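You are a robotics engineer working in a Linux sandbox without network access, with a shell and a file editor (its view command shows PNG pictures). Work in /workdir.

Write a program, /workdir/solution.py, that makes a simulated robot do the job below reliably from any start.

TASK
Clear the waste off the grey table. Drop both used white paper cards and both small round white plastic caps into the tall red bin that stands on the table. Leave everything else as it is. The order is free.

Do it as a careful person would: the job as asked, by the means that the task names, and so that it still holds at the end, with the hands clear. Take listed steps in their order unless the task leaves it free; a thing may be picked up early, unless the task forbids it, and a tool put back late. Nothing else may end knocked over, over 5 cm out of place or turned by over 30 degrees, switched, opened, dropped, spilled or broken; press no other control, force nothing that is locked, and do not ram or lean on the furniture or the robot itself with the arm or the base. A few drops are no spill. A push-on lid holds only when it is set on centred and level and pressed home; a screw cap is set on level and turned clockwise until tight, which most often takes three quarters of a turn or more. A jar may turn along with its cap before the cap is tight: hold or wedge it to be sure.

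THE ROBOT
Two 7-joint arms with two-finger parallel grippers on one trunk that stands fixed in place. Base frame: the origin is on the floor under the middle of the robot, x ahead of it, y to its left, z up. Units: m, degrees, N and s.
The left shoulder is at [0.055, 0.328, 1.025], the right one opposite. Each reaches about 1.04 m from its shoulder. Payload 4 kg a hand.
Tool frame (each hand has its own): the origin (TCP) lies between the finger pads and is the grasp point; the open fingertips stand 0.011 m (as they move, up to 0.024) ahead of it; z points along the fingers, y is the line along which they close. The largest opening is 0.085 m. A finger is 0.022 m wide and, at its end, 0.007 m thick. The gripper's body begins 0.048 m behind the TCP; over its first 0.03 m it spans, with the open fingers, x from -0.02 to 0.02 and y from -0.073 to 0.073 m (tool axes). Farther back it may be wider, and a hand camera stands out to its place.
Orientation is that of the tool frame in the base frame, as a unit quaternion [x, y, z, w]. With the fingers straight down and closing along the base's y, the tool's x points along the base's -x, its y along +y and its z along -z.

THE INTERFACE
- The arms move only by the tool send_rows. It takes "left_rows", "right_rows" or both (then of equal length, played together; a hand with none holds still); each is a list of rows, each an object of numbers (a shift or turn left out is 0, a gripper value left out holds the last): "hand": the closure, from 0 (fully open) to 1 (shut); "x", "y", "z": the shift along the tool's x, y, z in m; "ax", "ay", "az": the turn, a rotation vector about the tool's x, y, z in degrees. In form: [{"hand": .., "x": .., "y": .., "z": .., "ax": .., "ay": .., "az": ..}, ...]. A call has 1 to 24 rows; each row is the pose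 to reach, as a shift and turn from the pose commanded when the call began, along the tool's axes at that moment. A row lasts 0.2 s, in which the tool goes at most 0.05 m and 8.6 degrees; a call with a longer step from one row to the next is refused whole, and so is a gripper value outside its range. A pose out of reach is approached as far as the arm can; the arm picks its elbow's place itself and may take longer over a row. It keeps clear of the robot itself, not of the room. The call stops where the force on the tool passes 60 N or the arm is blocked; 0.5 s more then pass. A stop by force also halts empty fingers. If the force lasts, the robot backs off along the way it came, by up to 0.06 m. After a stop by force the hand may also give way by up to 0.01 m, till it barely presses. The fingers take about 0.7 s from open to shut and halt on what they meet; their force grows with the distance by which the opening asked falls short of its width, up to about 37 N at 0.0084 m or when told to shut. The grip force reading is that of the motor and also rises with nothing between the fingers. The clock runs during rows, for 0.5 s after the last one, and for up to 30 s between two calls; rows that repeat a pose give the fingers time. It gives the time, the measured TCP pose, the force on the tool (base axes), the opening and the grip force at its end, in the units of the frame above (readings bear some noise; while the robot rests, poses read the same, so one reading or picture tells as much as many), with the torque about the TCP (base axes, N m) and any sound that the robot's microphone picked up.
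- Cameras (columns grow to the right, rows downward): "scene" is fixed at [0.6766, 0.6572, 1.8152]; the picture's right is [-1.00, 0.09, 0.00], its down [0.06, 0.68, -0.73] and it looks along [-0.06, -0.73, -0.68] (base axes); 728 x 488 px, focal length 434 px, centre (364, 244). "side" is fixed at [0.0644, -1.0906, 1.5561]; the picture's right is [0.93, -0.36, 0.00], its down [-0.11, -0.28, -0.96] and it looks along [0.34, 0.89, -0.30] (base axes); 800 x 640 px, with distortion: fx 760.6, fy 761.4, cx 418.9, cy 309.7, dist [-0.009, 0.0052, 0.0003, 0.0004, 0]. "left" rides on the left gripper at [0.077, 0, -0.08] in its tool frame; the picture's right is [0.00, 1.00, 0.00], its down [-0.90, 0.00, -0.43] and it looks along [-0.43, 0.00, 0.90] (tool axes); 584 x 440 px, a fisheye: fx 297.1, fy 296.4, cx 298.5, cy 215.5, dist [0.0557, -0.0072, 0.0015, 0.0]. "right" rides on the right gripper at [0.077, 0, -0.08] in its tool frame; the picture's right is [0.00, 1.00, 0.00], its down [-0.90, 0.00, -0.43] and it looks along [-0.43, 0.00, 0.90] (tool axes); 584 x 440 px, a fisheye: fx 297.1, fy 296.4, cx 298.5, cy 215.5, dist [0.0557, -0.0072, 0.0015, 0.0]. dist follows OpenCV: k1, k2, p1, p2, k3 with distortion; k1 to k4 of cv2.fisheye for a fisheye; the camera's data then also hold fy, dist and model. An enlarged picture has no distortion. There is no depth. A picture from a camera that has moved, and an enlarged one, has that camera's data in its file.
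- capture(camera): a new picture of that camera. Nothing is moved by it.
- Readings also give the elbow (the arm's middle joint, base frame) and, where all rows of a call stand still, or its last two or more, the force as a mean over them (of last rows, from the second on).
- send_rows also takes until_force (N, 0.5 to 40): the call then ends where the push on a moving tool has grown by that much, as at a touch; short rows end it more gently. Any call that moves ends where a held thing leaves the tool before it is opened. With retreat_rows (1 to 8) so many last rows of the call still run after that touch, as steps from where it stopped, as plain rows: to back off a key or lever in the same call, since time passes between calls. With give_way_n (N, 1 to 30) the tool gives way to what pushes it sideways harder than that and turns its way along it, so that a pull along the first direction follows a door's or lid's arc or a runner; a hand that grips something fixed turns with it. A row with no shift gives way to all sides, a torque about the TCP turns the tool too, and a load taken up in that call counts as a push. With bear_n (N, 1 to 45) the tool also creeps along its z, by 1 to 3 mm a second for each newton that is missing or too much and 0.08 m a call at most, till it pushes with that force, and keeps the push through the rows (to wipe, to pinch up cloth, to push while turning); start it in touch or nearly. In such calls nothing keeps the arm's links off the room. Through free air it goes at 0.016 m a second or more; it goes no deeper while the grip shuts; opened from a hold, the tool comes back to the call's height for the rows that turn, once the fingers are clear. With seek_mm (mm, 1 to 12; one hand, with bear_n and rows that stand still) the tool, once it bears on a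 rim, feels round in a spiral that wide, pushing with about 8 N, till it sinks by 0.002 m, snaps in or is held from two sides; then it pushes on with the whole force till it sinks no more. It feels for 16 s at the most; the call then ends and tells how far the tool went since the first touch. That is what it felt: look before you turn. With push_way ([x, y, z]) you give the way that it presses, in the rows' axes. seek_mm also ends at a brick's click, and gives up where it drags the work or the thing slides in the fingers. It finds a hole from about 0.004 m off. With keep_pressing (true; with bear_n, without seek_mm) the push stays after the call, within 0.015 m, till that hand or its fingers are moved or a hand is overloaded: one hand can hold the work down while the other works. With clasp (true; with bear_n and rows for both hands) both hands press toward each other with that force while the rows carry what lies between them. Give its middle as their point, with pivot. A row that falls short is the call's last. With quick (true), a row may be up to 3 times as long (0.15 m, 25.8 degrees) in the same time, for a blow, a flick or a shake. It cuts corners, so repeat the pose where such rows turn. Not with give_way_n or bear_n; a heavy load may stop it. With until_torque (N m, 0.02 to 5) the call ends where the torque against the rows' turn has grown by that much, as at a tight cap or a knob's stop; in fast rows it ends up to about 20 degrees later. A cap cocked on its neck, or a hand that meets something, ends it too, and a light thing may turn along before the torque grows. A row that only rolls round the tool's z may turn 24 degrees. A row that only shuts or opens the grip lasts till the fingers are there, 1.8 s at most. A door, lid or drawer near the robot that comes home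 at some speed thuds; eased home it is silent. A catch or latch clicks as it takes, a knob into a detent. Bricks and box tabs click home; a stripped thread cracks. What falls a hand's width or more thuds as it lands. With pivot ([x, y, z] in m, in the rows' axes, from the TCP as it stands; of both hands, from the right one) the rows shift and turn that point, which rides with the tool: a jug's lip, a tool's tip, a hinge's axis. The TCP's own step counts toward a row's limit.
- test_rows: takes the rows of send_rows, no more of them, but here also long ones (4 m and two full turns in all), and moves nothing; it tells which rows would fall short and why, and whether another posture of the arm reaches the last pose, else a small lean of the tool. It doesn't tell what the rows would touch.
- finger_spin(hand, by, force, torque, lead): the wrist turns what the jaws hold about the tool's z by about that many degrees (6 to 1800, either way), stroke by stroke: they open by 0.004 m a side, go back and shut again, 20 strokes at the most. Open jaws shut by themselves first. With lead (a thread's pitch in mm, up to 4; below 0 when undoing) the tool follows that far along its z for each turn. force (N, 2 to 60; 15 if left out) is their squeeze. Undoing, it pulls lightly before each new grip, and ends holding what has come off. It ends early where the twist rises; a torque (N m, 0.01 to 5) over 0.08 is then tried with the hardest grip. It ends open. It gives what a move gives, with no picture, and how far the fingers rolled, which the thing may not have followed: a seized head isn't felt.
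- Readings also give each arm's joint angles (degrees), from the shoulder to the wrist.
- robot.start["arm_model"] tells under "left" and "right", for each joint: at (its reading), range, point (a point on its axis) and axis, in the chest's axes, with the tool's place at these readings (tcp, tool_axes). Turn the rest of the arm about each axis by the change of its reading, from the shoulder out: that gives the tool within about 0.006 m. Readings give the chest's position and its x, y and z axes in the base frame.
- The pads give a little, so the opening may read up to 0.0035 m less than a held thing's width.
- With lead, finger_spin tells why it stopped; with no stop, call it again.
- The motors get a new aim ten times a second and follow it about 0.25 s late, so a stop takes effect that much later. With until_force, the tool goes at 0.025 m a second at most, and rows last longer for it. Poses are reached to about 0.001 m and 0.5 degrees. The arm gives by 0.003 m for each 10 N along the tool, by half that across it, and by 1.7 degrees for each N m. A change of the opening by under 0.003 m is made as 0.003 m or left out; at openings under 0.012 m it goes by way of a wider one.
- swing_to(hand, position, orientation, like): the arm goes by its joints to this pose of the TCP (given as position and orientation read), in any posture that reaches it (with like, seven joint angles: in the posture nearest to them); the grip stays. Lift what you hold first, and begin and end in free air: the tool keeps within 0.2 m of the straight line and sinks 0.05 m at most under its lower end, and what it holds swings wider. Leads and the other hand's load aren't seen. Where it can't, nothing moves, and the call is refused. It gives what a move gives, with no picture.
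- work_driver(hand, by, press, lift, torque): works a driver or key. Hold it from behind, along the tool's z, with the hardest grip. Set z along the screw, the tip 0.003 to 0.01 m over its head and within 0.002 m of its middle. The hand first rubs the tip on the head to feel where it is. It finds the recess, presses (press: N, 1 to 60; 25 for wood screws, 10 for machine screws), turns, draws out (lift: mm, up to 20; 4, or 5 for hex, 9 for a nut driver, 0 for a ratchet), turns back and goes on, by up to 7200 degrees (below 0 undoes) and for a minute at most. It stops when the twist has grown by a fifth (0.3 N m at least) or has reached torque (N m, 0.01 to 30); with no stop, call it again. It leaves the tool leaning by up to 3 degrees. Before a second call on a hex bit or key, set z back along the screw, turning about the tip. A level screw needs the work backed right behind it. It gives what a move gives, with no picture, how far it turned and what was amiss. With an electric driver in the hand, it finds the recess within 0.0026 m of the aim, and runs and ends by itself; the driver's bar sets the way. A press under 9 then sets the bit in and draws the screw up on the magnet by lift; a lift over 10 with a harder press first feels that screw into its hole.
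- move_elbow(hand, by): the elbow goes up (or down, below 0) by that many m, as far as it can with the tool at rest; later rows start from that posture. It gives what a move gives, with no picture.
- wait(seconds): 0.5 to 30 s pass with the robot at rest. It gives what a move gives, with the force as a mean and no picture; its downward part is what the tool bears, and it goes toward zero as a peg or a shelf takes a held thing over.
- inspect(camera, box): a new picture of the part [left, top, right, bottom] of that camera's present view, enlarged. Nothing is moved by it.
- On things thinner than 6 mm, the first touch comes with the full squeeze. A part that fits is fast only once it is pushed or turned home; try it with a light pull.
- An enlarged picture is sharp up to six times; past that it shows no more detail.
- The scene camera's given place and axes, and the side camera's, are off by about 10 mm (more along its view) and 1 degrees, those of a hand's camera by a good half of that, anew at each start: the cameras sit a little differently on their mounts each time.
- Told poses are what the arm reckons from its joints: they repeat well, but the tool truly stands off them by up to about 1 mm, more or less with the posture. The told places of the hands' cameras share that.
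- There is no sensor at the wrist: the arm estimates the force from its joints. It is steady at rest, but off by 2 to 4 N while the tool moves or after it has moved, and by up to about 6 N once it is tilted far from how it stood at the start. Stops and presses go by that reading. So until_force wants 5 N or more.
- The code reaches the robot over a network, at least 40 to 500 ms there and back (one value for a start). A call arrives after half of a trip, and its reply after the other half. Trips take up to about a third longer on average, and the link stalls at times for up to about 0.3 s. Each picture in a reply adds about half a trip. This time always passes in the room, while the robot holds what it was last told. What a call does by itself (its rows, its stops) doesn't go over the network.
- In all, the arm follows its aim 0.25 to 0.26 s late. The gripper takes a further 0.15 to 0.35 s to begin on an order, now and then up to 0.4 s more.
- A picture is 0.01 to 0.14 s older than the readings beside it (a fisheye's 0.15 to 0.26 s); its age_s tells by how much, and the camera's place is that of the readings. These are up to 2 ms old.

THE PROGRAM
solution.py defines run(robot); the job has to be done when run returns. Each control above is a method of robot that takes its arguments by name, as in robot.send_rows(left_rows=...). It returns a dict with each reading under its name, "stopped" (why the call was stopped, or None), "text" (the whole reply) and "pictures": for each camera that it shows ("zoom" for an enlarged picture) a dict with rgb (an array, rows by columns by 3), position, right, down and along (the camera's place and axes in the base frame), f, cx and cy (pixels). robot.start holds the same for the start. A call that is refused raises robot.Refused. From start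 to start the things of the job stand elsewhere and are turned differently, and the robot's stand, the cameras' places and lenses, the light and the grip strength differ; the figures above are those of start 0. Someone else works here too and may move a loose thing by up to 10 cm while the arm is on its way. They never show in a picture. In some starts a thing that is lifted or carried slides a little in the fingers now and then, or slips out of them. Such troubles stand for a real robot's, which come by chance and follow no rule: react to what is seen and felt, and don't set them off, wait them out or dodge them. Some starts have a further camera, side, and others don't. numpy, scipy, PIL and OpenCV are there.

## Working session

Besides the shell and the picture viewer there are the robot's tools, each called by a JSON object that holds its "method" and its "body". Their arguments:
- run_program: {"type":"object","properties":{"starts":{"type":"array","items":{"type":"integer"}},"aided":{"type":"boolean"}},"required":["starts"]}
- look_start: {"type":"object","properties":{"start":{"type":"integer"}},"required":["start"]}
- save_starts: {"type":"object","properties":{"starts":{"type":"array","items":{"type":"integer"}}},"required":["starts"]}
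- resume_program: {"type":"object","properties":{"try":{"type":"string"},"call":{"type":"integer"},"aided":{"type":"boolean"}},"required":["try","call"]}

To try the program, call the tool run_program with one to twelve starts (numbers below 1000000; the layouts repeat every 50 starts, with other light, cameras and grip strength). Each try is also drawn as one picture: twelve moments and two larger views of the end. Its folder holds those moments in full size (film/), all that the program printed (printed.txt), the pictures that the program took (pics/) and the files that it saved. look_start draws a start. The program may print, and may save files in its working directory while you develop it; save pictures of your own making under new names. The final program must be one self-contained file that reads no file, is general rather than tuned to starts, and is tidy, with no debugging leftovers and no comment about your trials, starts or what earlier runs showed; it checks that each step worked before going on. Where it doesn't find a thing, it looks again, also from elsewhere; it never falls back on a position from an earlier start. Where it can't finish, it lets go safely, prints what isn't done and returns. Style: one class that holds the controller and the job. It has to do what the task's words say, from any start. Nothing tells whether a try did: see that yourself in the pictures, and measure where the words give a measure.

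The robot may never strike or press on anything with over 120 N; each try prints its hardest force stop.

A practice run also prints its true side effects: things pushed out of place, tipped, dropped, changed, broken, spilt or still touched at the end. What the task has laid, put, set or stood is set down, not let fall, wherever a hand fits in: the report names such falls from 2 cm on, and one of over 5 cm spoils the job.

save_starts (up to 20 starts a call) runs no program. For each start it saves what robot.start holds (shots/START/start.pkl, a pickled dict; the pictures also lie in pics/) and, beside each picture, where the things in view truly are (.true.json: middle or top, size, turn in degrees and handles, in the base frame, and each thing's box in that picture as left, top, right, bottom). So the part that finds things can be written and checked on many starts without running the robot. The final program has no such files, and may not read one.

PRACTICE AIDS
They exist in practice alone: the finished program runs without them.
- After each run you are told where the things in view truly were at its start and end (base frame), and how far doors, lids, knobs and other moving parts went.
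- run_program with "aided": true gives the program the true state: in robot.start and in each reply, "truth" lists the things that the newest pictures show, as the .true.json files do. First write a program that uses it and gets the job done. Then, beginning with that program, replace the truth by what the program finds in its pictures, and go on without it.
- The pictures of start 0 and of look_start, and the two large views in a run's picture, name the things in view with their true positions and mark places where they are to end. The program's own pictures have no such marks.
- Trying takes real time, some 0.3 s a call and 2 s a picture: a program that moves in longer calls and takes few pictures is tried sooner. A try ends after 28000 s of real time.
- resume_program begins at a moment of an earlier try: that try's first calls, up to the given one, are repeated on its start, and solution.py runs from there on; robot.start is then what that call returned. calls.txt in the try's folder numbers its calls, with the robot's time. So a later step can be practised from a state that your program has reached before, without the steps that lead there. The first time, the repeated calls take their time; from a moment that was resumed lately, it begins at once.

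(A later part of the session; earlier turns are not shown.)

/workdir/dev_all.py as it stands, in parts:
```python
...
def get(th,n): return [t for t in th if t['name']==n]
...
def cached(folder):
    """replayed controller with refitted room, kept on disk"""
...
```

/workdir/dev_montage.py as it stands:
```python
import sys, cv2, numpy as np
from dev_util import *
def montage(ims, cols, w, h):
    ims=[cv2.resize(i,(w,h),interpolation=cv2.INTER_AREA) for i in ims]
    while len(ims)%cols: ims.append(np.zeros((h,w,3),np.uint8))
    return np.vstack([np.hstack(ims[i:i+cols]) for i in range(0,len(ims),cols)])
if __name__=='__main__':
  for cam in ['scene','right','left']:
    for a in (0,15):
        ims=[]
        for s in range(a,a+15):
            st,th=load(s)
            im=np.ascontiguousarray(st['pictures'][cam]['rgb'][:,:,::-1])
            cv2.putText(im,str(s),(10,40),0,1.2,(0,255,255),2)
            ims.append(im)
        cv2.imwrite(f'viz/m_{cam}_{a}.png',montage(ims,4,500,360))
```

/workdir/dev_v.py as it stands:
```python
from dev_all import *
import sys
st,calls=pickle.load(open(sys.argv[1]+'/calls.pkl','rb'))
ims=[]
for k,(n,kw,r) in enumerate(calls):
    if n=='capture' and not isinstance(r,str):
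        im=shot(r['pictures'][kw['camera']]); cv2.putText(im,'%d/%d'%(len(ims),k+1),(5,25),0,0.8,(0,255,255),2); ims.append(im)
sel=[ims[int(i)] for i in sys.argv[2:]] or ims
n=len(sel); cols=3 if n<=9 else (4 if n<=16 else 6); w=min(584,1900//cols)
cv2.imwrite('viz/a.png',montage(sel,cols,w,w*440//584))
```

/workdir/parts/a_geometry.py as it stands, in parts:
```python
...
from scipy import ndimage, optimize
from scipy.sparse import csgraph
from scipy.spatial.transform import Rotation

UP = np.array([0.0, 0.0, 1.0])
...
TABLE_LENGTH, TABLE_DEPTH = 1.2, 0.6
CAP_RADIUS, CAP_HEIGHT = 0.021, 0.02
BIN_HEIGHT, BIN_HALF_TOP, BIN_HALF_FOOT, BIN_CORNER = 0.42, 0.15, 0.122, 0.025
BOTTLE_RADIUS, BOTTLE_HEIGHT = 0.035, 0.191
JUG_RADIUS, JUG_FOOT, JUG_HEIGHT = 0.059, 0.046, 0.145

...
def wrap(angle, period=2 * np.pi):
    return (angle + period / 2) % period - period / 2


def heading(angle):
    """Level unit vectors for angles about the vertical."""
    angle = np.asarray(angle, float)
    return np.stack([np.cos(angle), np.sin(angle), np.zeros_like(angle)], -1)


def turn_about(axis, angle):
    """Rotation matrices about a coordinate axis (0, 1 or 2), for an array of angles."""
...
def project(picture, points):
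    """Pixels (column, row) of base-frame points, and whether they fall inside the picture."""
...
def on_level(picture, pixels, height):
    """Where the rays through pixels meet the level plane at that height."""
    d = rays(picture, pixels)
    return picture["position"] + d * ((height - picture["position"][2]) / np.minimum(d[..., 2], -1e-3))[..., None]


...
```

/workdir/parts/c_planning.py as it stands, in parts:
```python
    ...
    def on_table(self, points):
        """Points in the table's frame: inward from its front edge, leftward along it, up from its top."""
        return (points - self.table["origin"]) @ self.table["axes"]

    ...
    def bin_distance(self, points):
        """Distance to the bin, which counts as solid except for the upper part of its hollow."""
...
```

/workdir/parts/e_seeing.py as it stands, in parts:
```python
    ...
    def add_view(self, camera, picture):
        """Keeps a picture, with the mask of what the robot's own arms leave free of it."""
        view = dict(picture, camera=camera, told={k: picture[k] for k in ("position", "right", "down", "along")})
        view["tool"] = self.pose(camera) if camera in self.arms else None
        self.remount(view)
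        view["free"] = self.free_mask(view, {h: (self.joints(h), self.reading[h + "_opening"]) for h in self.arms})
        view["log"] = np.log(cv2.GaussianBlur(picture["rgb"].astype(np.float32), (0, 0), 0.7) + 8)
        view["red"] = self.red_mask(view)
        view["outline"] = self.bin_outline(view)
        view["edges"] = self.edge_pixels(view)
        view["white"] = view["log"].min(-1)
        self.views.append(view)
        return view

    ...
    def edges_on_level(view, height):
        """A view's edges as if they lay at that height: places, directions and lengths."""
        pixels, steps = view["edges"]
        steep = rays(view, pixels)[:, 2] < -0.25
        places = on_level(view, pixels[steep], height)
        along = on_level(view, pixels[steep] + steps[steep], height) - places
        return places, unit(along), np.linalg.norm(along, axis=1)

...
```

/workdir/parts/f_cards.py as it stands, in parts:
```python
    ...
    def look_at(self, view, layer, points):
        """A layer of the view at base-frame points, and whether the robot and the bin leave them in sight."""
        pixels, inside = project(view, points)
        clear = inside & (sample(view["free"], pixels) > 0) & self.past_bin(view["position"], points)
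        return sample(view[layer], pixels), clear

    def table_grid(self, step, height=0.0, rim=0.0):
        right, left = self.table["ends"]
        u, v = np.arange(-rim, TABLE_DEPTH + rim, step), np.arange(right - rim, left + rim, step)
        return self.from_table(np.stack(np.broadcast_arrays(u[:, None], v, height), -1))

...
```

View /workdir/viz/a.png

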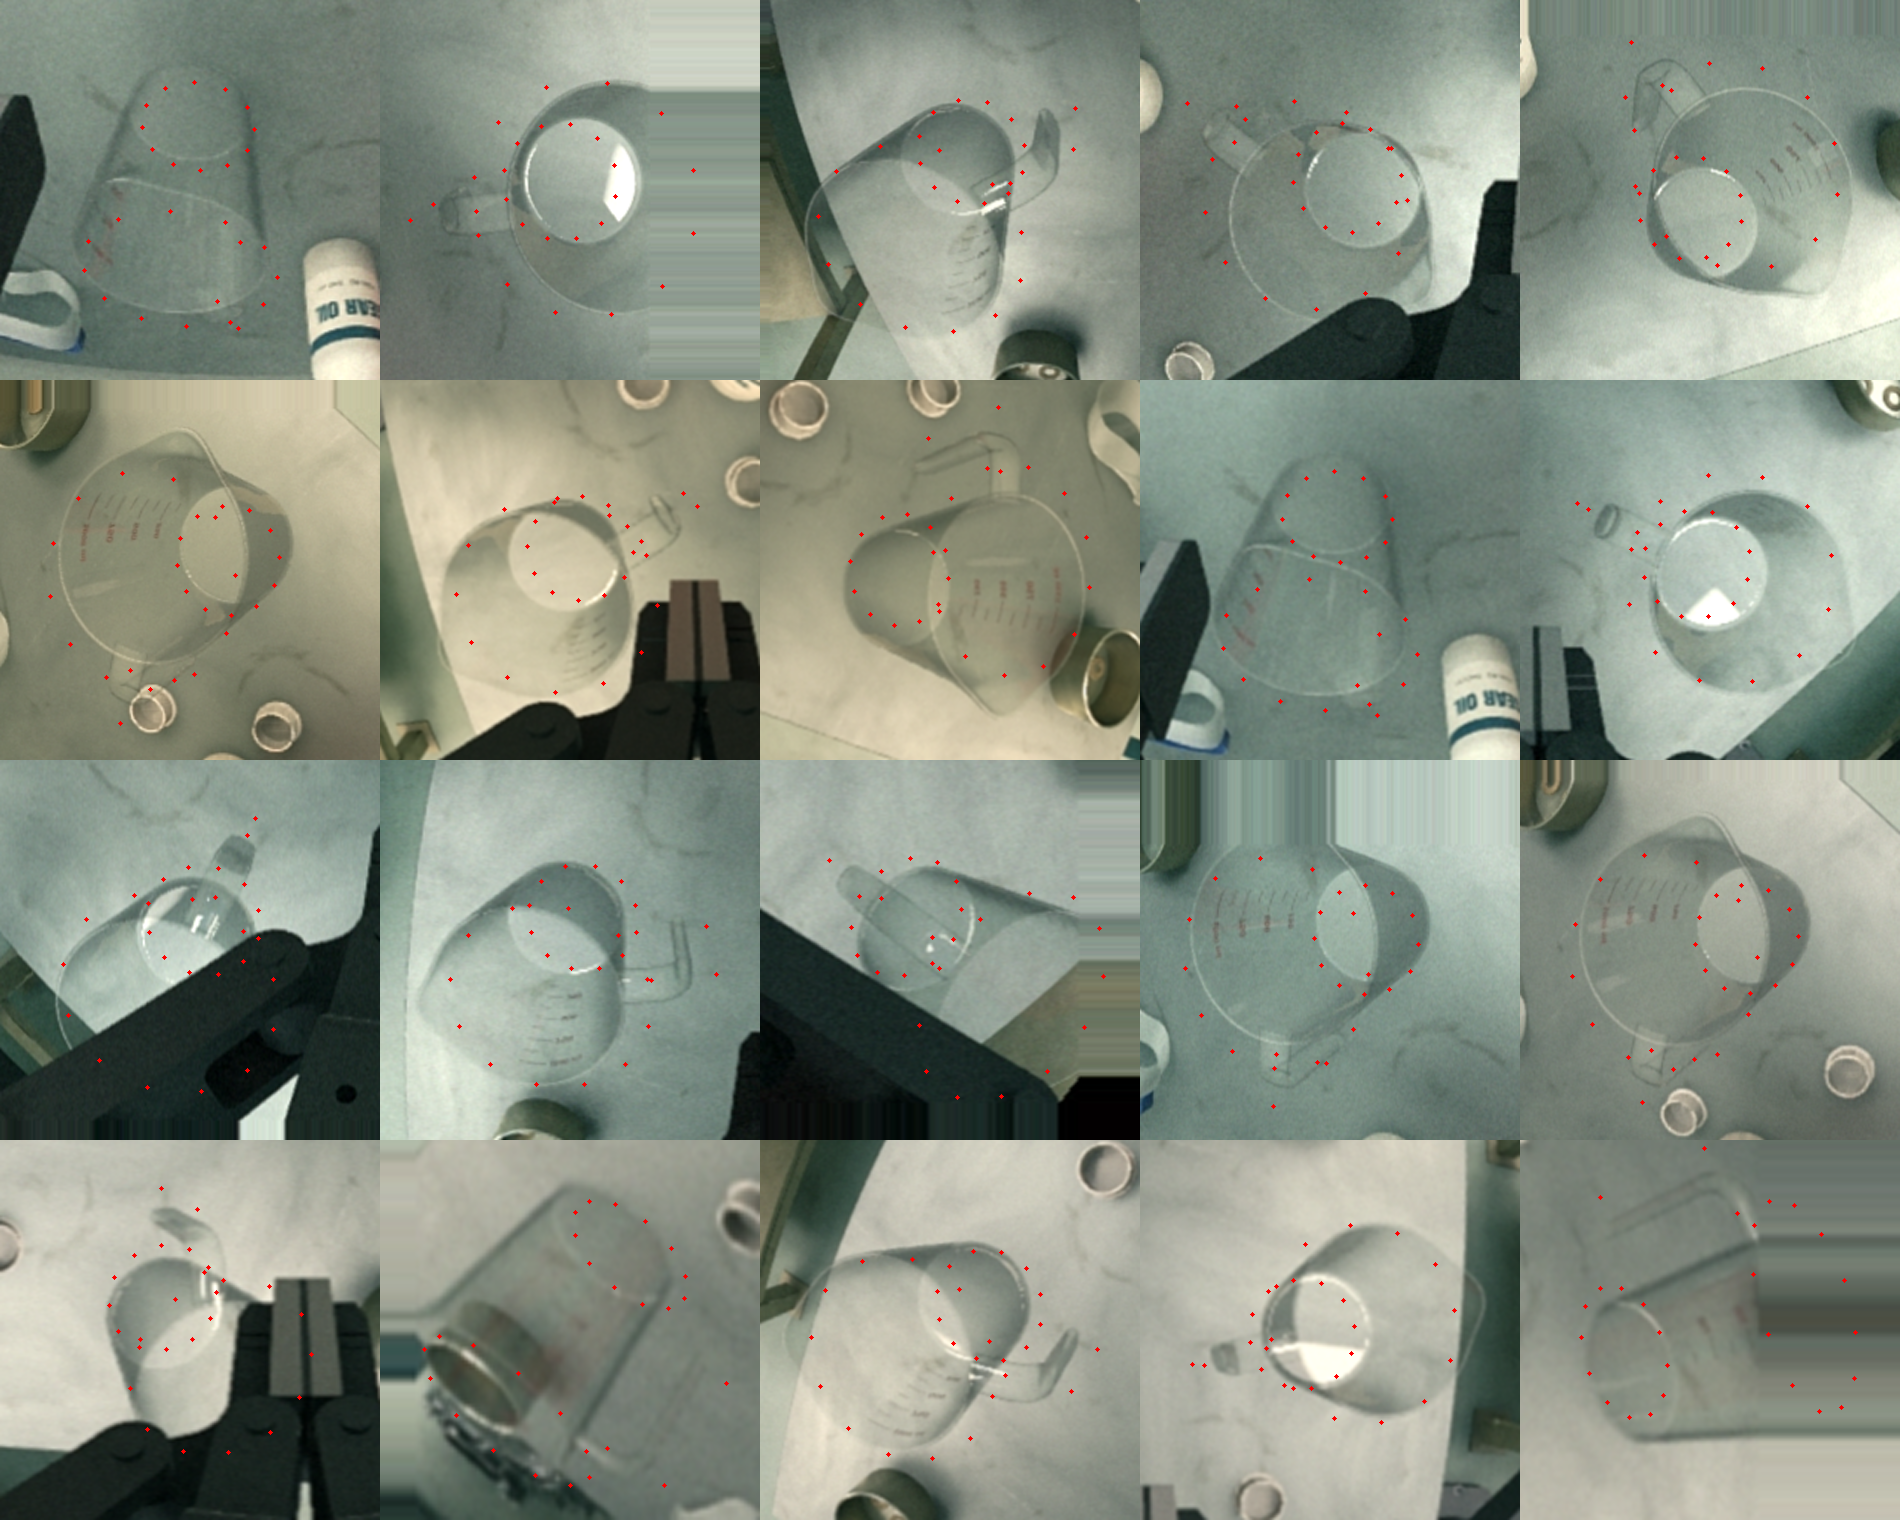

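```bash
cd /workdir
python3 - <<'E'
import re
p='/workdir/parts/a_geometry.py'; s=open(p).read()
s=s.replace("CAP_RADIUS, CAP_HEIGHT = 0.021, 0.02","CAP_RADIUS, CAP_RIM, CAP_HEIGHT = 0.022, 0.018, 0.02")
s=s.replace("JUG_RADIUS, JUG_FOOT, JUG_HEIGHT = 0.059, 0.046, 0.145","JUG_RADIUS, JUG_FOOT, JUG_HEIGHT, JUG_HANDLE = 0.06, 0.048, 0.145, 0.09")
s=s.replace("from scipy.sparse import csgraph\n","from scipy.sparse import csgraph\nfrom scipy.spatial import cKDTree\n")
open(p,'w').write(s)
E
cat > parts/g_things.py <<'E'

    # ------------------------------------------------------------------ finding the caps

    def level_map(self, view, layer, step, height, rim):
        """A layer of the view laid out over the table at that height, blank where hidden, with its grid."""
        coarse = self.table_grid(8 * step, height, rim)
        sight = coarse - view["position"]
        clear = self.look_at(view, layer, coarse)[1] & (sight[..., 2] < -0.25 * np.linalg.norm(sight, axis=-1))
        rows, columns = (np.flatnonzero(ndimage.binary_dilation(clear.any(axis))) for axis in (1, 0))
        if not len(rows):
            return np.full((1, 1), np.nan, np.float32), coarse[:1, :1]
        grid = self.table_grid(step, height, rim)[8 * rows[0]:8 * rows[-1] + 8, 8 * columns[0]:8 * columns[-1] + 8]
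        values, clear = self.look_at(view, layer, grid)
        sight = grid - view["position"]
        clear &= sight[..., 2] < -0.25 * np.linalg.norm(sight, axis=-1)
        return np.where(clear, values, np.nan), grid

    def find_caps(self, view):
        """The caps in a view: thin bright rings of the size of a cap's rim, at its height."""
        step, pad = 0.0015, 18
        white, grid = self.level_map(view, "white", step, CAP_HEIGHT, 0.02)
        rows, columns = white.shape
        white = np.pad(white, pad, constant_values=np.nan)
        crest = cv2.dilate(white, cv2.getStructuringElement(cv2.MORPH_CROSS, (3, 3)))
        score = np.zeros((rows, columns), np.float32)
        for way in heading(np.arange(20) * np.pi / 10):
            rim, inner, outer = (layer[i:i + rows, j:j + columns] for layer, radius in
                                 ((crest, CAP_RIM), (white, CAP_RIM - 0.0045), (white, CAP_RIM + 0.006))
                                 for i, j, _ in [np.round(way * radius / step).astype(int) + pad])
            for weight, beside in ((0.65, inner), (0.35, outer)):
                score += weight / 20 * np.nan_to_num(np.clip((rim - beside) / 0.06 - 1, -1, 1))
        caps = []
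        for _ in range(6):
            i, j = np.unravel_index(score.argmax(), score.shape)
            if score[i, j] < 0.2:
                break
            first = score[i, j]
            cv2.circle(score, (int(j), int(i)), 16, 0, -1)
            cap = self.fit_cap(view, grid[i, j])
            if cap:
                cap["dbg"] = (first,) + cap["dbg"]
                caps.append(cap)
        return caps

    def fit_cap(self, view, centre):
        """Fits a cap's rim to the bright crest near a guess; None unless the picture bears it out."""
        ways = heading(np.arange(36) * np.pi / 18)
        pixel = 1.4 * np.linalg.norm(on_level(view, project(view, centre)[0] + 0.5, centre[2]) - centre)
        steps, radius = np.linspace(-0.005, 0.005, 41), CAP_RIM
        for reach in (0.003, 0.002):
            white, clear = self.look_at(view, "white", centre + (radius + steps)[:, None, None] * ways)
            rise = white[8:-4] - 0.75 * white[:-12] - 0.25 * white[12:]
            rise[np.abs(steps[8:-4]) > reach] = -1
            top = rise.argmax(0) + 8
            contrast = white[top, np.arange(36)] - white[:8].min(0)
            good = clear.all(0) & (contrast > 0.06) & (np.abs(steps[top]) < reach - 1e-4)
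            if good.sum() < 14:
                return None
            system, weight = np.column_stack([ways[:, :2], np.ones(36)]), good.astype(float)
            for _ in range(5):
                change = np.linalg.lstsq(system * weight[:, None], steps[top] * weight, rcond=None)[0]
                miss = steps[top] - system @ change
                weight = good / np.sqrt(1 + (miss / (0.0002 + 0.25 * pixel)) ** 2)
            centre, radius = centre + [*change[:2], 0], radius + change[2]
        fits = good & (np.abs(miss) < 0.0004 + 0.3 * pixel)
        inside, rim, around = (np.median(self.look_at(view, "log", centre + r * ways)[0], 0) for r in (0.008, radius, 0.034))
        dbg = (fits.sum(), clear.all(0).sum(), radius * 1000, (rim - inside).mean(), (rim - around).mean(), (inside - around).mean(), np.ptp(inside - around), pixel * 1000)
        return {"kind": "cap", "at": centre - CAP_HEIGHT * UP, "view": view, "middle": project(view, centre)[0],
                "pixel": pixel, "dbg": dbg}
E
cat > dev_c2.py <<'E'
from dev_all import *
for s in (1,12,19,21):
    T,th=cached('runs/006_start%d'%s); z=T.table['origin'][2]
    caps=np.array([t['centre'] for t in get(th,'blanking cap')])
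    for k,v in enumerate(T.views):
        if v['tool'] is None: continue
        t0=time.time(); found=T.find_caps(v); dt=time.time()-t0
        got=set()
        for c in found:
            d=np.linalg.norm(caps[:,:2]-c['at'][:2],axis=1); 
            if d.min()<0.012: got.add(d.argmin())
            near=min(th,key=lambda t:np.linalg.norm(np.array(t['centre'][:2])-c['at'][:2]))['name']
            print(s,k,'TRUE ' if d.min()<0.012 else 'false','%.3f'%d.min(),np.round(c['dbg'],2),'' if d.min()<0.012 else near,'%.2fs'%dt)
        for i,c in enumerate(caps):
            if i not in got and T.look_at(v,'white',c[None])[1][0]: print(s,k,'MISSED',i,v['camera'],np.linalg.norm(v['position']-c).round(2))
E
time python3 dev_c2.py
```

```text
1 1 TRUE  0.003 [ 0.54 18.   18.   17.15  0.19  0.48  0.29  0.1   1.9 ]  0.17s
1 1 false 0.025 [ 0.46 17.   36.   17.57  0.48  0.06 -0.42  0.33  3.22] blanking cap 0.17s
1 1 false 0.461 [ 0.45 27.   36.   15.84  0.27 -0.23 -0.49  0.49  5.71] ink pad 0.17s
1 1 false 0.034 [ 0.43 17.   36.   15.78  0.41 -0.28 -0.69  0.47  3.7 ] blanking cap 0.17s
1 1 false 0.032 [ 0.41 15.   36.   15.6   0.44 -0.04 -0.48  0.23  3.19] blanking cap 0.17s
1 1 MISSED 1 right 0.66
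1 2 TRUE  0.003 [ 0.93 26.   36.   15.73  0.49  0.02 -0.47  0.03  1.89]  0.11s
1 2 false 0.027 [ 0.62 20.   36.   17.73  0.02 -0.02 -0.04  0.07  1.82] blanking cap 0.11s
1 2 false 0.455 [ 0.45 17.   36.   19.1   0.38 -0.33 -0.7   0.31  1.56] rubber stamp 0.11s
1 2 false 0.606 [ 0.27 10.   36.   17.72  0.52 -0.23 -0.75  0.56  1.71] rubber stamp 0.11s
1 4 TRUE  0.003 [ 0.99 35.   36.   17.17  0.3   0.37  0.07  0.1   1.54]  0.08s
1 4 TRUE  0.005 [ 0.54 22.   36.   16.31  0.27  0.39  0.12  0.09  1.53]  0.08s
1 4 false 0.063 [ 0.34 10.   36.   17.03  0.28 -0.38 -0.66  0.83  1.58] blanking cap 0.08s
1 5 false 0.477 [ 0.51 21.   36.   17.88 -0.02 -0.61 -0.59  0.22  1.34] rubber stamp 0.06s
1 5 false 0.451 [ 0.46 15.   36.   17.02  0.39 -0.38 -0.77  0.27  1.32] rubber stamp 0.06s
1 5 false 0.016 [ 0.46 19.   20.   18.42 -0.12 -0.3  -0.17  0.02  2.22] blanking cap 0.06s
1 5 false 0.422 [ 0.35 11.   36.   16.98  0.05 -0.04 -0.08  0.02  1.33] ink pad 0.06s
1 5 false 0.484 [ 0.3  13.   36.   17.65  0.03  0.04  0.01  0.47  1.36] ink pad 0.06s
1 5 false 0.332 [ 0.29 10.   22.   18.03  0.17 -0.07 -0.25  0.14  1.42] scrap bin 0.06s
1 5 MISSED 0 right 0.58
1 6 false 0.268 [ 0.37 14.   36.   18.65  0.28 -0.16 -0.44  0.13  1.3 ] measuring jug 0.08s
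1 6 false 0.231 [ 0.34  9.   36.   17.21  0.1  -0.32 -0.42  0.22  1.28] measuring jug 0.08s
1 6 false 0.294 [ 0.29  9.   36.   17.28  0.18 -0.07 -0.25  0.05  1.28] measuring jug 0.08s
1 6 false 0.400 [ 0.29 10.   32.   16.46  0.21 -0.53 -0.74  0.19  1.74] rusty washer 0.08s
1 6 false 0.493 [ 0.28 10.   25.   18.48  0.14  0.16  0.02  0.03  2.06] rusty washer 0.08s
1 6 false 0.473 [ 0.26 10.   36.   18.05 -0.04 -0.25 -0.22  0.02  1.94] rusty washer 0.08s
1 6 MISSED 1 right 0.38
1 7 TRUE  0.003 [ 0.84 31.   36.   16.85  0.52  0.   -0.51  0.04  2.26]  0.08s
1 7 false 0.469 [ 0.44 11.   36.   16.72  0.19 -0.13 -0.32  0.08  1.56] rubber stamp 0.08s
1 7 false 0.451 [ 0.36 17.   36.   16.42  0.27 -0.46 -0.73  0.27  1.53] rubber stamp 0.08s
1 7 false 0.031 [ 0.35 11.   36.   16.46  0.35 -0.14 -0.48  0.05  2.11] blanking cap 0.08s
1 7 false 0.422 [ 0.31 13.   36.   16.91  0.05 -0.04 -0.09  0.05  1.55] ink pad 0.08s
1 8 TRUE  0.002 [ 0.68 20.   22.   16.89  0.22  0.42  0.2   0.12  1.5 ]  0.09s
1 8 TRUE  0.004 [ 0.64 25.   36.   17.51  0.21  0.34  0.13  0.1   2.  ]  0.09s
1 8 false 0.542 [ 0.55 14.   36.   17.15  0.37 -0.17 -0.53  0.17  1.64] rusty washer 0.09s
1 8 false 0.567 [ 0.37 15.   36.   18.77  0.2  -0.55 -0.75  0.26  1.61] rusty washer 0.09s
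1 8 false 0.467 [ 0.36 14.   36.   17.53  0.14 -0.1  -0.24  0.04  1.47] rusty washer 0.09s
1 8 false 0.422 [ 0.36 19.   36.   17.09  0.28 -0.17 -0.45  0.74  2.06] safety goggles 0.09s
1 9 TRUE  0.004 [ 0.65 21.   28.   16.8   0.18  0.28  0.1   0.09  1.57]  0.11s
1 9 false 0.541 [ 0.48 10.   24.   16.91  0.24 -0.3  -0.54  0.05  1.31] rusty washer 0.11s
1 9 false 0.450 [ 0.48  9.   33.   17.08  0.87  0.23 -0.64  0.11  1.47] rusty washer 0.11s
1 9 false 0.521 [ 0.43 16.   36.   17.61  0.28 -0.24 -0.52  0.54  1.34] safety goggles 0.11s
1 9 false 0.543 [ 0.42 10.   36.   16.57  0.12  0.08 -0.04  0.03  1.29] safety goggles 0.11s
1 9 false 0.486 [ 0.41 12.   36.   17.15  0.03 -0.68 -0.71  0.13  1.41] rusty washer 0.11s
1 10 TRUE  0.003 [ 0.96 35.   36.   17.31  0.3   0.39  0.09  0.09  1.23]  0.09s
1 10 false 0.069 [ 0.4   9.   36.   17.52  0.09 -0.09 -0.18  0.09  1.56] bottle cap 0.09s
1 10 false 0.550 [ 0.37 18.   36.   15.65  0.06 -0.03 -0.09  0.03  1.75] rusty washer 0.09s
1 10 false 0.485 [ 0.36  8.   36.   17.1   0.38 -0.43 -0.81  0.2   1.62] rusty washer 0.09s
1 10 false 0.561 [ 0.33 13.   36.   17.15  0.29 -0.13 -0.42  0.14  1.83] rusty washer 0.09s
1 10 false 0.424 [ 0.32 10.   36.   17.83  0.31 -0.23 -0.53  0.18  1.43] rusty washer 0.09s
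1 11 false 0.457 [ 0.55 10.   36.   17.56  0.26 -0.6  -0.86  0.3   1.21] rubber stamp 0.05s
1 11 false 0.480 [ 0.42 13.   36.   17.84  0.37 -0.47 -0.84  0.36  1.31] rubber stamp 0.05s
1 11 false 0.432 [ 0.38 14.   36.   17.3   0.07 -0.22 -0.3   0.04  1.34] ink pad 0.05s
1 11 false 0.595 [ 0.37 11.   36.   17.04  0.61 -0.07 -0.69  0.49  2.01] rubber stamp 0.05s
1 11 false 0.460 [ 0.34 15.   36.   16.37  0.28 -0.14 -0.42  0.29  1.33] ink pad 0.05s
12 1 TRUE  0.003 [ 0.98 36.   36.   16.98  0.28  0.35  0.07  0.09  1.41]  0.12s
12 1 TRUE  0.002 [ 0.95 34.   36.   17.3   0.46  0.46 -0.01  0.05  1.35]  0.12s
12 1 false 0.266 [ 0.43 17.   25.   14.66  0.22 -0.17 -0.39  0.71  1.96] safety goggles 0.12s
12 4 false 0.517 [ 0.5  36.   36.   18.14  0.48 -0.68 -1.16  0.3   1.35] rubber stamp 0.06s
12 4 false 0.522 [ 0.43 16.   36.   18.03  0.39 -0.66 -1.04  0.25  1.32] rubber stamp 0.06s
12 4 false 0.451 [ 0.22 11.   36.   16.33  0.06 -0.07 -0.13  0.03  1.28] ink pad 0.06s
12 5 TRUE  0.001 [ 0.87 33.   36.   17.31  0.17  0.13 -0.04  0.05  1.4 ]  0.10s
12 5 TRUE  0.001 [ 0.78 36.   36.   17.3   0.19  0.03 -0.16  0.06  1.35]  0.10s
12 5 false 0.434 [ 0.31 13.   36.   18.68  0.23 -0.28 -0.51  0.57  2.12] safety goggles 0.10s
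12 6 false 0.515 [ 0.61  8.   36.   17.42  0.95 -0.76 -1.71  0.39  1.2 ] rubber stamp 0.08s
12 6 false 0.525 [ 0.51 12.   36.   17.07  0.65 -0.63 -1.28  0.28  1.18] rubber stamp 0.08s
12 7 TRUE  0.002 [ 1.   36.   36.   17.25  0.35  0.27 -0.08  0.06  1.37]  0.09s
12 7 TRUE  0.002 [ 0.94 35.   36.   17.21  0.31  0.27 -0.03  0.07  1.45]  0.09s
12 8 false 0.413 [ 0.43 17.   36.   16.99  0.34 -0.17 -0.51  0.36  1.65] safety goggles 0.11s
12 8 false 0.331 [ 0.28  9.   36.   18.39  0.06 -0.   -0.06  0.06  1.41] rusty washer 0.11s
12 9 false 0.533 [ 0.45 15.   36.   17.39  0.24 -0.47 -0.71  0.24  1.23] rubber stamp 0.06s
12 9 false 0.503 [ 0.32 10.   36.   16.5   0.4  -0.31 -0.71  0.23  1.23] rubber stamp 0.06s
12 10 false 0.525 [ 0.46 16.   36.   17.78  0.31 -0.78 -1.09  0.27  1.35] rubber stamp 0.06s
12 10 false 0.383 [ 0.34 10.   28.   17.66  0.3  -0.16 -0.45  0.29  1.28] ink pad 0.06s
12 10 false 0.522 [ 0.27 11.   36.   16.44  0.24 -0.08 -0.32  0.06  1.33] rubber stamp 0.06s
12 10 false 0.500 [ 0.23 12.   36.   17.06 -0.01 -0.59 -0.58  0.1   1.34] rubber stamp 0.06s
12 11 TRUE  0.004 [ 1.   35.   36.   17.13  0.38  0.39  0.    0.07  1.39]  0.10s
12 11 TRUE  0.003 [ 0.91 33.   36.   17.24  0.27  0.35  0.08  0.08  1.25]  0.10s
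12 11 false 0.272 [ 0.34 13.   36.   18.66  0.16 -0.17 -0.33  0.1   2.26] rusty washer 0.10s
12 11 false 0.440 [ 0.33 17.   36.   18.08  0.4   0.05 -0.35  0.1   3.44] rusty washer 0.10s
12 11 false 0.401 [ 0.31 19.   36.   17.15  0.42 -0.11 -0.53  0.17  3.16] rusty washer 0.10s
12 11 false 0.328 [ 0.3  10.   36.   18.63  0.07 -0.09 -0.16  0.03  2.51] rusty washer 0.10s
19 1 TRUE  0.002 [ 0.92 35.   36.   17.38  0.27  0.43  0.16  0.1   1.5 ]  0.12s
19 1 false 0.217 [ 0.49 17.   36.   15.99  0.44  0.06 -0.38  0.29  2.88] bottle cap 0.12s
19 1 false 0.277 [ 0.39 13.   36.   17.72  0.76 -0.05 -0.8   0.49  3.16] bottle cap 0.12s
19 1 false 0.580 [ 0.38  8.   36.   17.08  0.81 -0.12 -0.93  0.74  1.73] rusty washer 0.12s
19 2 TRUE  0.002 [ 0.58 19.   23.   15.42  0.45 -0.14 -0.59  0.03  2.01]  0.10s
19 2 false 0.497 [ 0.5  15.   36.   16.92  0.62 -0.21 -0.83  0.29  1.31] rubber stamp 0.10s
19 2 false 0.461 [ 0.47 15.   36.   18.52  0.39 -0.32 -0.71  0.29  1.29] rubber stamp 0.10s
19 2 false 0.466 [ 0.42 18.   36.   18.24 -0.05 -0.61 -0.56  0.2   1.35] rubber stamp 0.10s
19 2 false 0.040 [ 0.36 18.   36.   18.16  0.19 -0.1  -0.29  0.06  1.9 ] blanking cap 0.10s
19 4 false 0.492 [ 0.4  11.   36.   17.3   0.    0.03  0.03  0.04  1.47] rusty washer 0.14s
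19 4 false 0.597 [ 0.35  9.   36.   15.84  0.63 -0.54 -1.17  0.7   1.56] rusty washer 0.14s
19 4 false 0.598 [ 0.34 10.   36.   18.15  0.39 -0.22 -0.61  0.16  1.54] rusty washer 0.14s
19 4 false 0.433 [ 0.32 12.   36.   17.22  0.34 -0.28 -0.62  0.16  1.42] rusty washer 0.14s
19 5 TRUE  0.003 [ 0.98 36.   36.   17.13  0.31  0.27 -0.04  0.07  1.53]  0.10s
19 5 TRUE  0.004 [ 0.86 30.   30.   16.8   0.54  0.19 -0.35  0.04  1.58]  0.10s
19 5 false 0.220 [ 0.35 10.   36.   16.53  0.1  -0.09 -0.19  0.05  1.31] measuring jug 0.10s
19 5 false 0.174 [ 0.35 15.   36.   16.81  0.06 -0.05 -0.1   0.2   1.39] measuring jug 0.10s
19 5 false 0.218 [ 0.34 20.   36.   15.69  0.24 -0.03 -0.27  0.05  1.31] measuring jug 0.10s
19 6 TRUE  0.002 [ 1.   35.   36.   17.26  0.24  0.22 -0.02  0.07  1.3 ]  0.10s
19 6 TRUE  0.002 [ 0.85 36.   36.   17.17  0.3   0.18 -0.13  0.05  1.42]  0.10s
19 6 false 0.489 [ 0.32 12.   35.   17.17  0.3   0.3   0.    0.07  2.13] rusty washer 0.10s
19 6 false 0.428 [ 0.27 11.   28.   17.55  0.21 -0.42 -0.64  0.18  1.95] rusty washer 0.10s
19 7 false 0.686 [ 0.38 13.   36.   17.94  0.35 -0.22 -0.58  0.54  1.66] safety goggles 0.13s
19 7 false 0.602 [ 0.32  8.   36.   17.39  0.75 -0.22 -0.97  0.99  1.54] safety goggles 0.13s
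19 7 false 0.711 [ 0.29  9.   29.   17.33  0.15 -0.36 -0.5   0.52  1.7 ] safety goggles 0.13s
19 7 false 0.598 [ 0.29 10.   36.   18.19  0.56 -0.12 -0.68  0.83  1.53] safety goggles 0.13s
19 7 false 0.596 [ 0.24 11.   36.   16.4   0.04 -0.1  -0.14  0.04  1.55] safety goggles 0.13s
19 7 false 0.499 [ 0.21 13.   36.   17.15  0.32 -0.1  -0.42  0.28  1.41] safety goggles 0.13s
19 8 TRUE  0.001 [ 0.83 32.   36.   16.46  0.5  -0.01 -0.51  0.04  2.42]  0.08s
19 8 false 0.457 [ 0.44 16.   36.   16.9   0.31 -0.45 -0.77  0.28  1.41] rubber stamp 0.08s
19 8 false 0.482 [ 0.42 26.   36.   17.9   0.07 -0.46 -0.53  0.2   1.43] rubber stamp 0.08s
19 8 false 0.388 [ 0.33 12.   36.   17.51  0.03 -0.01 -0.04  0.03  1.47] ink pad 0.08s
19 8 false 0.035 [ 0.3  12.   36.   16.25  0.19 -0.02 -0.21  0.01  2.25] blanking cap 0.08s
19 9 TRUE  0.002 [ 0.99 35.   36.   17.16  0.31  0.47  0.17  0.08  1.34]  0.11s
19 9 TRUE  0.000 [ 0.97 35.   36.   17.49  0.3   0.48  0.18  0.07  1.13]  0.11s
19 9 false 0.604 [ 0.43 17.   36.   17.35  0.13 -0.04 -0.18  0.08  2.46] rusty washer 0.11s
19 9 false 0.607 [ 0.4  15.   36.   17.17  0.49 -0.24 -0.73  0.86  2.4 ] safety goggles 0.11s
19 9 false 0.523 [ 0.39 13.   36.   18.82  0.34 -0.16 -0.5   0.13  2.09] safety goggles 0.11s
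19 9 false 0.616 [ 0.39 21.   36.   18.52  0.36 -0.01 -0.37  0.09  2.53] rusty washer 0.11s
19 10 false 0.390 [ 0.41 10.   31.   17.13  0.08 -0.12 -0.2   0.12  1.34] ink pad 0.05s
19 10 false 0.460 [ 0.37 12.   36.   17.32 -0.13 -0.13 -0.    0.75  1.16] ink pad 0.05s
19 10 false 0.468 [ 0.37 24.   36.   17.85  0.31 -0.5  -0.81  0.29  1.13] rubber stamp 0.05s
19 10 false 0.476 [ 0.36 13.   36.   17.18  0.09 -0.07 -0.17  0.44  1.14] ink pad 0.05s
19 10 false 0.379 [ 0.35 14.   36.   16.9   0.17 -0.05 -0.22  0.02  1.32] ink pad 0.05s
19 10 false 0.499 [ 0.35 16.   36.   16.82 -0.01 -0.22 -0.21  0.87  1.19] ink pad 0.05s
19 11 false 0.208 [ 0.33 12.   32.   15.84  0.34 -0.17 -0.5   0.21  1.25] bottle cap 0.08s
21 1 TRUE  0.002 [ 0.92 33.   36.   16.67  0.23  0.3   0.07  0.1   1.44]  0.12s
21 1 TRUE  0.001 [ 0.88 36.   36.   17.22  0.21  0.32  0.11  0.08  1.28]  0.12s
21 1 false 0.286 [ 0.31 13.   29.   16.84  0.24 -0.27 -0.51  0.78  2.05] safety goggles 0.12s
21 1 false 0.286 [ 0.24  9.   36.   18.    0.26 -0.11 -0.37  0.17  1.79] measuring jug 0.12s
21 2 false 0.570 [ 0.38 11.   31.   15.6   0.34 -0.47 -0.81  0.2   2.39] rubber stamp 0.03s
21 2 false 0.610 [ 0.28 18.   36.   16.86  0.3  -0.3  -0.61  0.09  2.5 ] rubber stamp 0.03s
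21 2 false 0.588 [ 0.23 16.   33.   16.76  0.24 -0.26 -0.5   0.09  2.52] rubber stamp 0.03s
21 4 false 0.563 [ 0.51 31.   36.   17.51  0.17 -0.61 -0.78  0.21  1.37] rubber stamp 0.07s
21 4 false 0.562 [ 0.2   8.   36.   18.4   0.18 -0.08 -0.26  0.35  1.4 ] ink pad 0.07s
21 4 false 0.715 [ 0.2   9.   36.   18.58  0.52 -0.12 -0.64  0.43  1.69] ink pad 0.07s
21 5 TRUE  0.001 [ 0.59 25.   36.   16.87  0.09  0.   -0.08  0.05  1.58]  0.09s
21 5 false 0.372 [ 0.38 15.   36.   14.63  0.52 -0.14 -0.66  0.48  2.79] safety goggles 0.09s
21 5 false 0.378 [ 0.33 10.   36.   17.13  0.56 -0.24 -0.8   0.79  2.75] safety goggles 0.09s
21 5 TRUE  0.001 [ 0.27 21.   36.   17.29  0.05 -0.1  -0.14  0.03  1.52]  0.09s
21 5 false 0.439 [ 0.27 16.   36.   17.07  0.28 -0.26 -0.54  0.53  2.99] safety goggles 0.09s
21 6 TRUE  0.002 [ 0.85 25.   36.   15.41  0.45  0.03 -0.42  0.04  2.05]  0.13s
21 6 false 0.025 [ 0.6  20.   36.   17.75  0.06 -0.06 -0.12  0.09  1.99] blanking cap 0.13s
21 6 false 0.562 [ 0.51 27.   36.   17.96 -0.03 -0.54 -0.5   0.17  1.56] rubber stamp 0.13s
21 6 false 0.572 [ 0.43 12.   36.   18.44  0.34 -0.45 -0.78  0.29  1.51] rubber stamp 0.13s
21 6 false 0.545 [ 0.42 12.   36.   17.35  0.36 -0.4  -0.75  0.29  1.51] rubber stamp 0.13s
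21 7 TRUE  0.001 [ 0.9  36.   36.   17.07  0.18  0.15 -0.02  0.07  1.39]  0.08s
21 7 TRUE  0.001 [ 0.71 36.   36.   17.33  0.17  0.01 -0.17  0.04  1.21]  0.08s
21 7 false 0.415 [ 0.44 17.   36.   17.11  0.15  0.05 -0.1   0.04  2.47] safety goggles 0.08s
21 7 false 0.413 [ 0.43 12.   36.   16.76  0.2  -0.17 -0.37  0.13  2.29] safety goggles 0.08s
21 7 false 0.426 [ 0.41 15.   36.   16.11  0.33 -0.37 -0.7   0.25  2.27] safety goggles 0.08s
21 7 false 0.406 [ 0.4  21.   36.   15.45  0.37 -0.03 -0.4   0.08  2.35] safety goggles 0.08s
21 8 TRUE  0.000 [ 0.8  25.   36.   17.31  0.13  0.1  -0.03  0.08  1.56]  0.10s
21 8 TRUE  0.000 [ 0.53 28.   36.   16.65  0.06 -0.01 -0.07  0.07  1.7 ]  0.10s
21 8 false 0.345 [ 0.38 11.   36.   16.86  0.48 -0.37 -0.85  0.13  1.75] safety goggles 0.10s
21 8 false 0.144 [ 0.32 11.   36.   17.78  0.37 -0.05 -0.41  0.06  1.58] measuring jug 0.10s
21 8 false 0.284 [ 0.29 17.   36.   14.96  0.35 -0.63 -0.98  0.23  1.68] measuring jug 0.10s
21 9 TRUE  0.003 [ 0.95 30.   36.   16.31  0.44  0.07 -0.37  0.02  1.63]  0.08s
21 9 TRUE  0.005 [ 0.49 15.   19.   16.32  0.16  0.13 -0.03  0.03  1.71]  0.08s
21 9 false 0.568 [ 0.49 13.   36.   16.49  0.18 -0.76 -0.94  0.34  1.49] rubber stamp 0.08s
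21 9 false 0.546 [ 0.4  15.   36.   18.27  0.33 -0.5  -0.83  0.29  1.44] rubber stamp 0.08s
21 9 false 0.035 [ 0.25 13.   36.   16.07  0.2  -0.12 -0.32  0.01  1.55] blanking cap 0.08s
21 10 false 0.463 [ 0.38 12.   30.   18.01  0.28 -0.09 -0.38  0.3   1.23] ink pad 0.06s
21 10 false 0.546 [ 0.29  8.   26.   17.7   0.28 -0.35 -0.63  0.23  1.2 ] rubber stamp 0.06s
21 10 false 0.471 [ 0.26 11.   29.   18.87  0.24 -0.12 -0.36  0.36  1.25] ink pad 0.06s
21 10 false 0.570 [ 0.22  8.   36.   16.49  0.09 -0.06 -0.15  0.13  1.26] ink pad 0.06s
21 10 false 0.514 [ 0.22 10.   36.   16.53  0.03  0.03 -0.    0.02  1.26] ink pad 0.06s
21 11 false 0.343 [ 0.37 12.   36.   16.94  0.47 -0.33 -0.8   0.16  2.11] measuring jug 0.10s
21 11 TRUE  0.001 [ 0.36 27.   36.   16.99  0.12 -0.11 -0.23  0.03  1.55]  0.10s
21 11 false 0.220 [ 0.31 18.   36.   16.22  0.06 -0.12 -0.18  0.19  2.57] measuring jug 0.10s
21 11 false 0.422 [ 0.28 14.   36.   17.41  0.67 -0.48 -1.15  0.72  1.97] safety goggles 0.10s
21 11 false 0.386 [ 0.27 16.   25.   17.69  0.16 -0.48 -0.64  0.13  2.57] measuring jug 0.10s
21 11 false 0.462 [ 0.26 14.   36.   18.16  0.31 -0.2  -0.51  0.6   2.05] safety goggles 0.10s
real	0m4.137s
user	0m4.016s
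sys	0m0.364s
```

```bash
cd /workdir && python3 - <<'E'
p='/workdir/parts/g_things.py'; s=open(p).read()
s=s.replace('''            first = score[i, j]
''','').replace('''            cap = self.fit_cap(view, grid[i, j])
            if cap:
                cap["dbg"] = (first,) + cap["dbg"]
                caps.append(cap)
        return caps
''','''            caps.append(self.fit_cap(view, grid[i, j]))
        return [cap for cap in caps if cap]
''')
i=s.index("        fits = good & (np.abs(miss) < 0.0004")
s=s[:i]+'''        fits, visible = (good & (np.abs(miss) < 0.0004 + 0.3 * pixel)).sum(), clear.all(0).sum()
        inside, rim, around = (np.median(self.look_at(view, "log", centre + r * ways)[0], 0)
                               for r in (0.008, radius, 0.034))
        if (fits < max(18, 0.66 * visible) or abs(radius - CAP_RIM) > 0.001 + 0.9 * pixel or pixel > 0.003
                or (rim - around).mean() < -0.2 or (rim - inside).mean() < 0.04 or np.ptp(inside - around) > 0.18):
            return None
        return {"kind": "cap", "at": centre - CAP_HEIGHT * UP, "view": view, "middle": project(view, centre)[0],
                "pixel": pixel}

    # ------------------------------------------------------------------ finding what else stands on the table

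    def find_bottle(self, views):
        """The bottle's foot, from its red top seen from several places, or None."""
        step = 0.004
        grid = self.table_grid(step, BOTTLE_HEIGHT - 0.005)
        votes = np.zeros(grid.shape[:2], np.float32)
        for view in views:
            red, clear = self.look_at(view, "red", grid)
            disc, wide = (cv2.blur(red.astype(np.float32), (size, size)) for size in (7, 17))
            votes += clear * (1.4 * (disc - wide) - 0.3 * (1 - disc))
        votes = cv2.blur(votes, (3, 3))
        top = np.unravel_index(votes.argmax(), votes.shape)
        self.dbg = [votes.max()]
        return grid[top] - UP * (BOTTLE_HEIGHT - 0.005) if votes.max() > 0.5 else None

    def find_jug(self, views):
        """The clear jug's foot, where the circles of its rim and its bottom gather most edge, or None."""
        step = 0.003
        grid = self.table_grid(step)
        corner, total = self.on_table(grid[0, 0]), np.zeros(grid.shape[:2])
        for radius, height in ((JUG_RADIUS, JUG_HEIGHT), (JUG_FOOT, 0.002)):
            sectors = np.zeros((12,) + total.shape, np.float32)
            for view in views:
                places, along, lengths = self.edges_on_level(view, self.table["origin"][2] + height)
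                votes = np.zeros_like(sectors)
                for inward in (np.cross(UP, along), np.cross(along, UP)):
                    i, j = np.round((self.on_table(places + radius * inward) - corner)[:, :2].T / step).astype(int)
                    k = (np.arctan2(inward[:, 1], inward[:, 0]) * 6 / np.pi % 12).astype(int) % 12
                    inside = (i >= 0) & (i < total.shape[0]) & (j >= 0) & (j < total.shape[1])
                    np.add.at(votes, (k[inside], i[inside], j[inside]), np.minimum(lengths[inside], 0.003))
                sectors += np.minimum(9 * ndimage.uniform_filter(votes, (1, 3, 3)) / (0.25 * radius), 1)
            total += np.sqrt(sectors).mean(0) ** 2
        total = ndimage.gaussian_filter(total, 1) * (self.bin_distance(grid + 0.05 * UP) > JUG_FOOT)
        top = np.unravel_index(total.argmax(), total.shape)
        rest = total * (np.linalg.norm(grid - grid[top], axis=-1) > 0.04)
        self.dbg += [total.max(), rest.max()]
        return grid[top] if total.max() > 0.8 else None

    def find_handle(self, views, foot):
        """The directions in which the jug's handle may stand out."""
        ways = heading(np.arange(72) * np.pi / 36)
        bar = np.array([(0.075, 0.125), (0.088, 0.12)] + [(JUG_HANDLE, z) for z in (0.1, 0.08, 0.06, 0.045)])
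        points = foot + bar[:, :1, None] * ways + bar[:, 1:, None] * UP
        hits, looks = np.zeros(points.shape[:2]), np.zeros(points.shape[:2])
        for view in views:
            near, clear = self.look_at(view, "off edge", points)
            reach = 0.009 * view["f"] / np.linalg.norm(points - view["position"], axis=-1)
            for share in (0.0, 0.5, 1.0):
                passing = on_level(view, project(view, points)[0], foot[2] + share * JUG_HEIGHT)
                clear &= np.linalg.norm((passing - foot)[..., :2], axis=-1) > JUG_FOOT + 0.012 * share + 0.01
            hits, looks = hits + clear * (near < reach), looks + clear
        share = ndimage.uniform_filter1d((hits.sum(0) + 1.5) / (looks.sum(0) + 3), 3, mode="wrap")
        self.dbg += [np.round(share[::2] * 9).astype(int)]
        return ways[share > min(share.max() - 0.06, 0.8)]

    def find_clutter(self, views, known):
        """Points on the low things that stand on the table, other than the known ones."""
        grid = np.stack([self.table_grid(0.005, height) for height in (0.008, 0.025, 0.042, 0.059, 0.076)])
        hits, looks = np.zeros(grid.shape[:-1]), np.zeros(grid.shape[:-1])
        for view in views:
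            busy, clear = self.look_at(view, "busy", grid)
            hits, looks = hits + clear * busy, looks + clear
        solid = (hits >= 2) & (hits > 0.78 * looks)
        solid[0] &= (self.on_table(grid[0])[..., 0] > 0.02) & (self.bin_distance(grid[0]) > 0.025) & ~known(grid[0])
        solid[0] = ndimage.binary_opening(solid[0], np.ones((2, 2)))
        for level in range(1, len(solid)):
            solid[level] &= ndimage.binary_dilation(solid[level - 1])
        return grid[solid]
'''
open(p,'w').write(s)
p='/workdir/parts/e_seeing.py'; s=open(p).read()
s=s.replace('''        view["white"] = view["log"].min(-1)
''','''        view["white"] = white = view["log"].min(-1)
        blank = np.ones(white.shape, np.uint8)
        blank[tuple(view["edges"][0].astype(int).T[::-1])] = 0
        view["off edge"] = cv2.distanceTransform(blank, cv2.DIST_L2, 3)
        view["busy"] = ((cv2.morphologyEx(white, cv2.MORPH_GRADIENT, np.ones((5, 5), np.uint8)) > 0.35)
                        | (cv2.morphologyEx(white, cv2.MORPH_BLACKHAT, np.ones((45, 45), np.uint8)) > 0.6)).astype(np.uint8)
''')
open(p,'w').write(s)
E
rm runs/*/T.pkl
cat > dev_g.py <<'E'
from dev_all import *
ims=[]
for s in (1,12,19,21):
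    T,th=cached('runs/006_start%d'%s); z=T.table['origin'][2]
    allv=[v for v in T.views if v['tool'] is not None]
    j=get(th,'measuring jug')[0]; jc=np.array(j['centre'])-0.012*heading(np.radians(j['yaw'])); bc=np.array(get(th,'bottle cap')[0]['centre'])
    for n in (4,6,10):
        views=allv[:n]; t0=time.time()
        b=T.find_bottle(views); f=T.find_jug(views); w=T.find_handle(views,f) if f is not None else np.zeros((0,3))
        cl=T.find_clutter(views,lambda p:np.zeros(p.shape[:-1],bool))
        print(s,n,None if b is None else (b-bc)[:2].round(3),None if f is None else (f-jc)[:2].round(3),np.round(T.dbg[:3],2),np.round(wrap(np.arctan2(w[:,1],w[:,0])-np.radians(j['yaw']))*57.3).astype(int),''.join(map(str,T.dbg[-1])) if f is not None else '','%.1fs'%(time.time()-t0))
        im=np.full((320,620,3),255,np.uint8)
        px=lambda p:(int((T.table['ends'][1]-T.on_table(p)[1])*500)+10,int((0.62-T.on_table(p)[0])*500))
        for p in cl:
            k=int((p[2]-z)/0.08*255); cv2.circle(im,px(p),1,(255-k,150-k//2,k),-1)
        for t in th: 
            R=turn_about(2,np.radians(t['yaw'])); c=np.array(t['centre'])
            cv2.polylines(im,[np.array([px(c+R@(np.array([a,b,0])*np.array(t['size'])/2)) for a,b in((1,1),(1,-1),(-1,-1),(-1,1))])],True,(0,0,0),1)
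        cv2.rectangle(im,(10,10),(610,310),(0,0,0),1); ims.append(im)
cv2.imwrite('viz/a.png',montage(ims,3,620,320))
E
time python3 dev_g.py
```

```text
1 4 [-0.204  0.259] [-0.006 -0.001] [0.94 1.58 0.39] [-10  -5   0   5  10  15  20] 488886653334533333343453455322222222 0.2s
1 6 [-0.004 -0.009] [-0.003 -0.001] [0.98 2.53 0.56] [-10  -5   0   5  10] 588764552223434454345565454222322112 0.3s
1 10 [-0.004 -0.009] [-0.003 -0.001] [0.98 4.82 1.43] [-5  0  5 10] 578854543212322222224554224211211112 0.6s
12 4 [-0.002 -0.004] [-0.002  0.002] [0.67 1.41 0.33] [-5  0  5 10] 224453332222222333444534444444225776 0.2s
12 6 [-0.002  0.002] [-0.002  0.002] [1.55 2.49 0.47] [-10  -5   0   5  10] 244332221123323344444534444444226886 0.4s
12 10 [-0.002  0.002] [-0.002  0.002] [1.55 3.86 0.77] [-100  -10   -5    0    5   10] 344332221122222334422347733322126886 0.5s
19 4 [-0.005 -0.001] [-0.005 -0.001] [1.87 2.2  0.6 ] [-5  0  5] 167512332232334544344432222222111111 0.2s
19 6 [-0.005 -0.001] [-0.002 -0.001] [2.82 3.74 0.83] [-5  0  5] 378632331222222343455532222211211112 0.3s
19 10 [-0.005 -0.001] [-0.005 -0.001] [2.82 5.1  1.08] [-5  0  5] 478732332122223334455532222211211112 0.5s
21 4 [0.    0.002] [0.    0.001] [0.88 1.56 0.51] [-15 -10  -5   0   5] 235543111222222222434544444432247875 0.2s
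21 6 [0.    0.002] [0.    0.001] [1.82 2.75 0.72] [-85 -80 -15 -10  -5   0   5] 234432112322322222344644566432357763 0.3s
21 10 [ 0.    -0.004] [0.    0.001] [2.4  5.25 1.11] [-10  -5   0   5] 223322122322322222443421122221246774 0.6s
real	0m24.845s
user	0m27.507s
sys	0m0.572s
```

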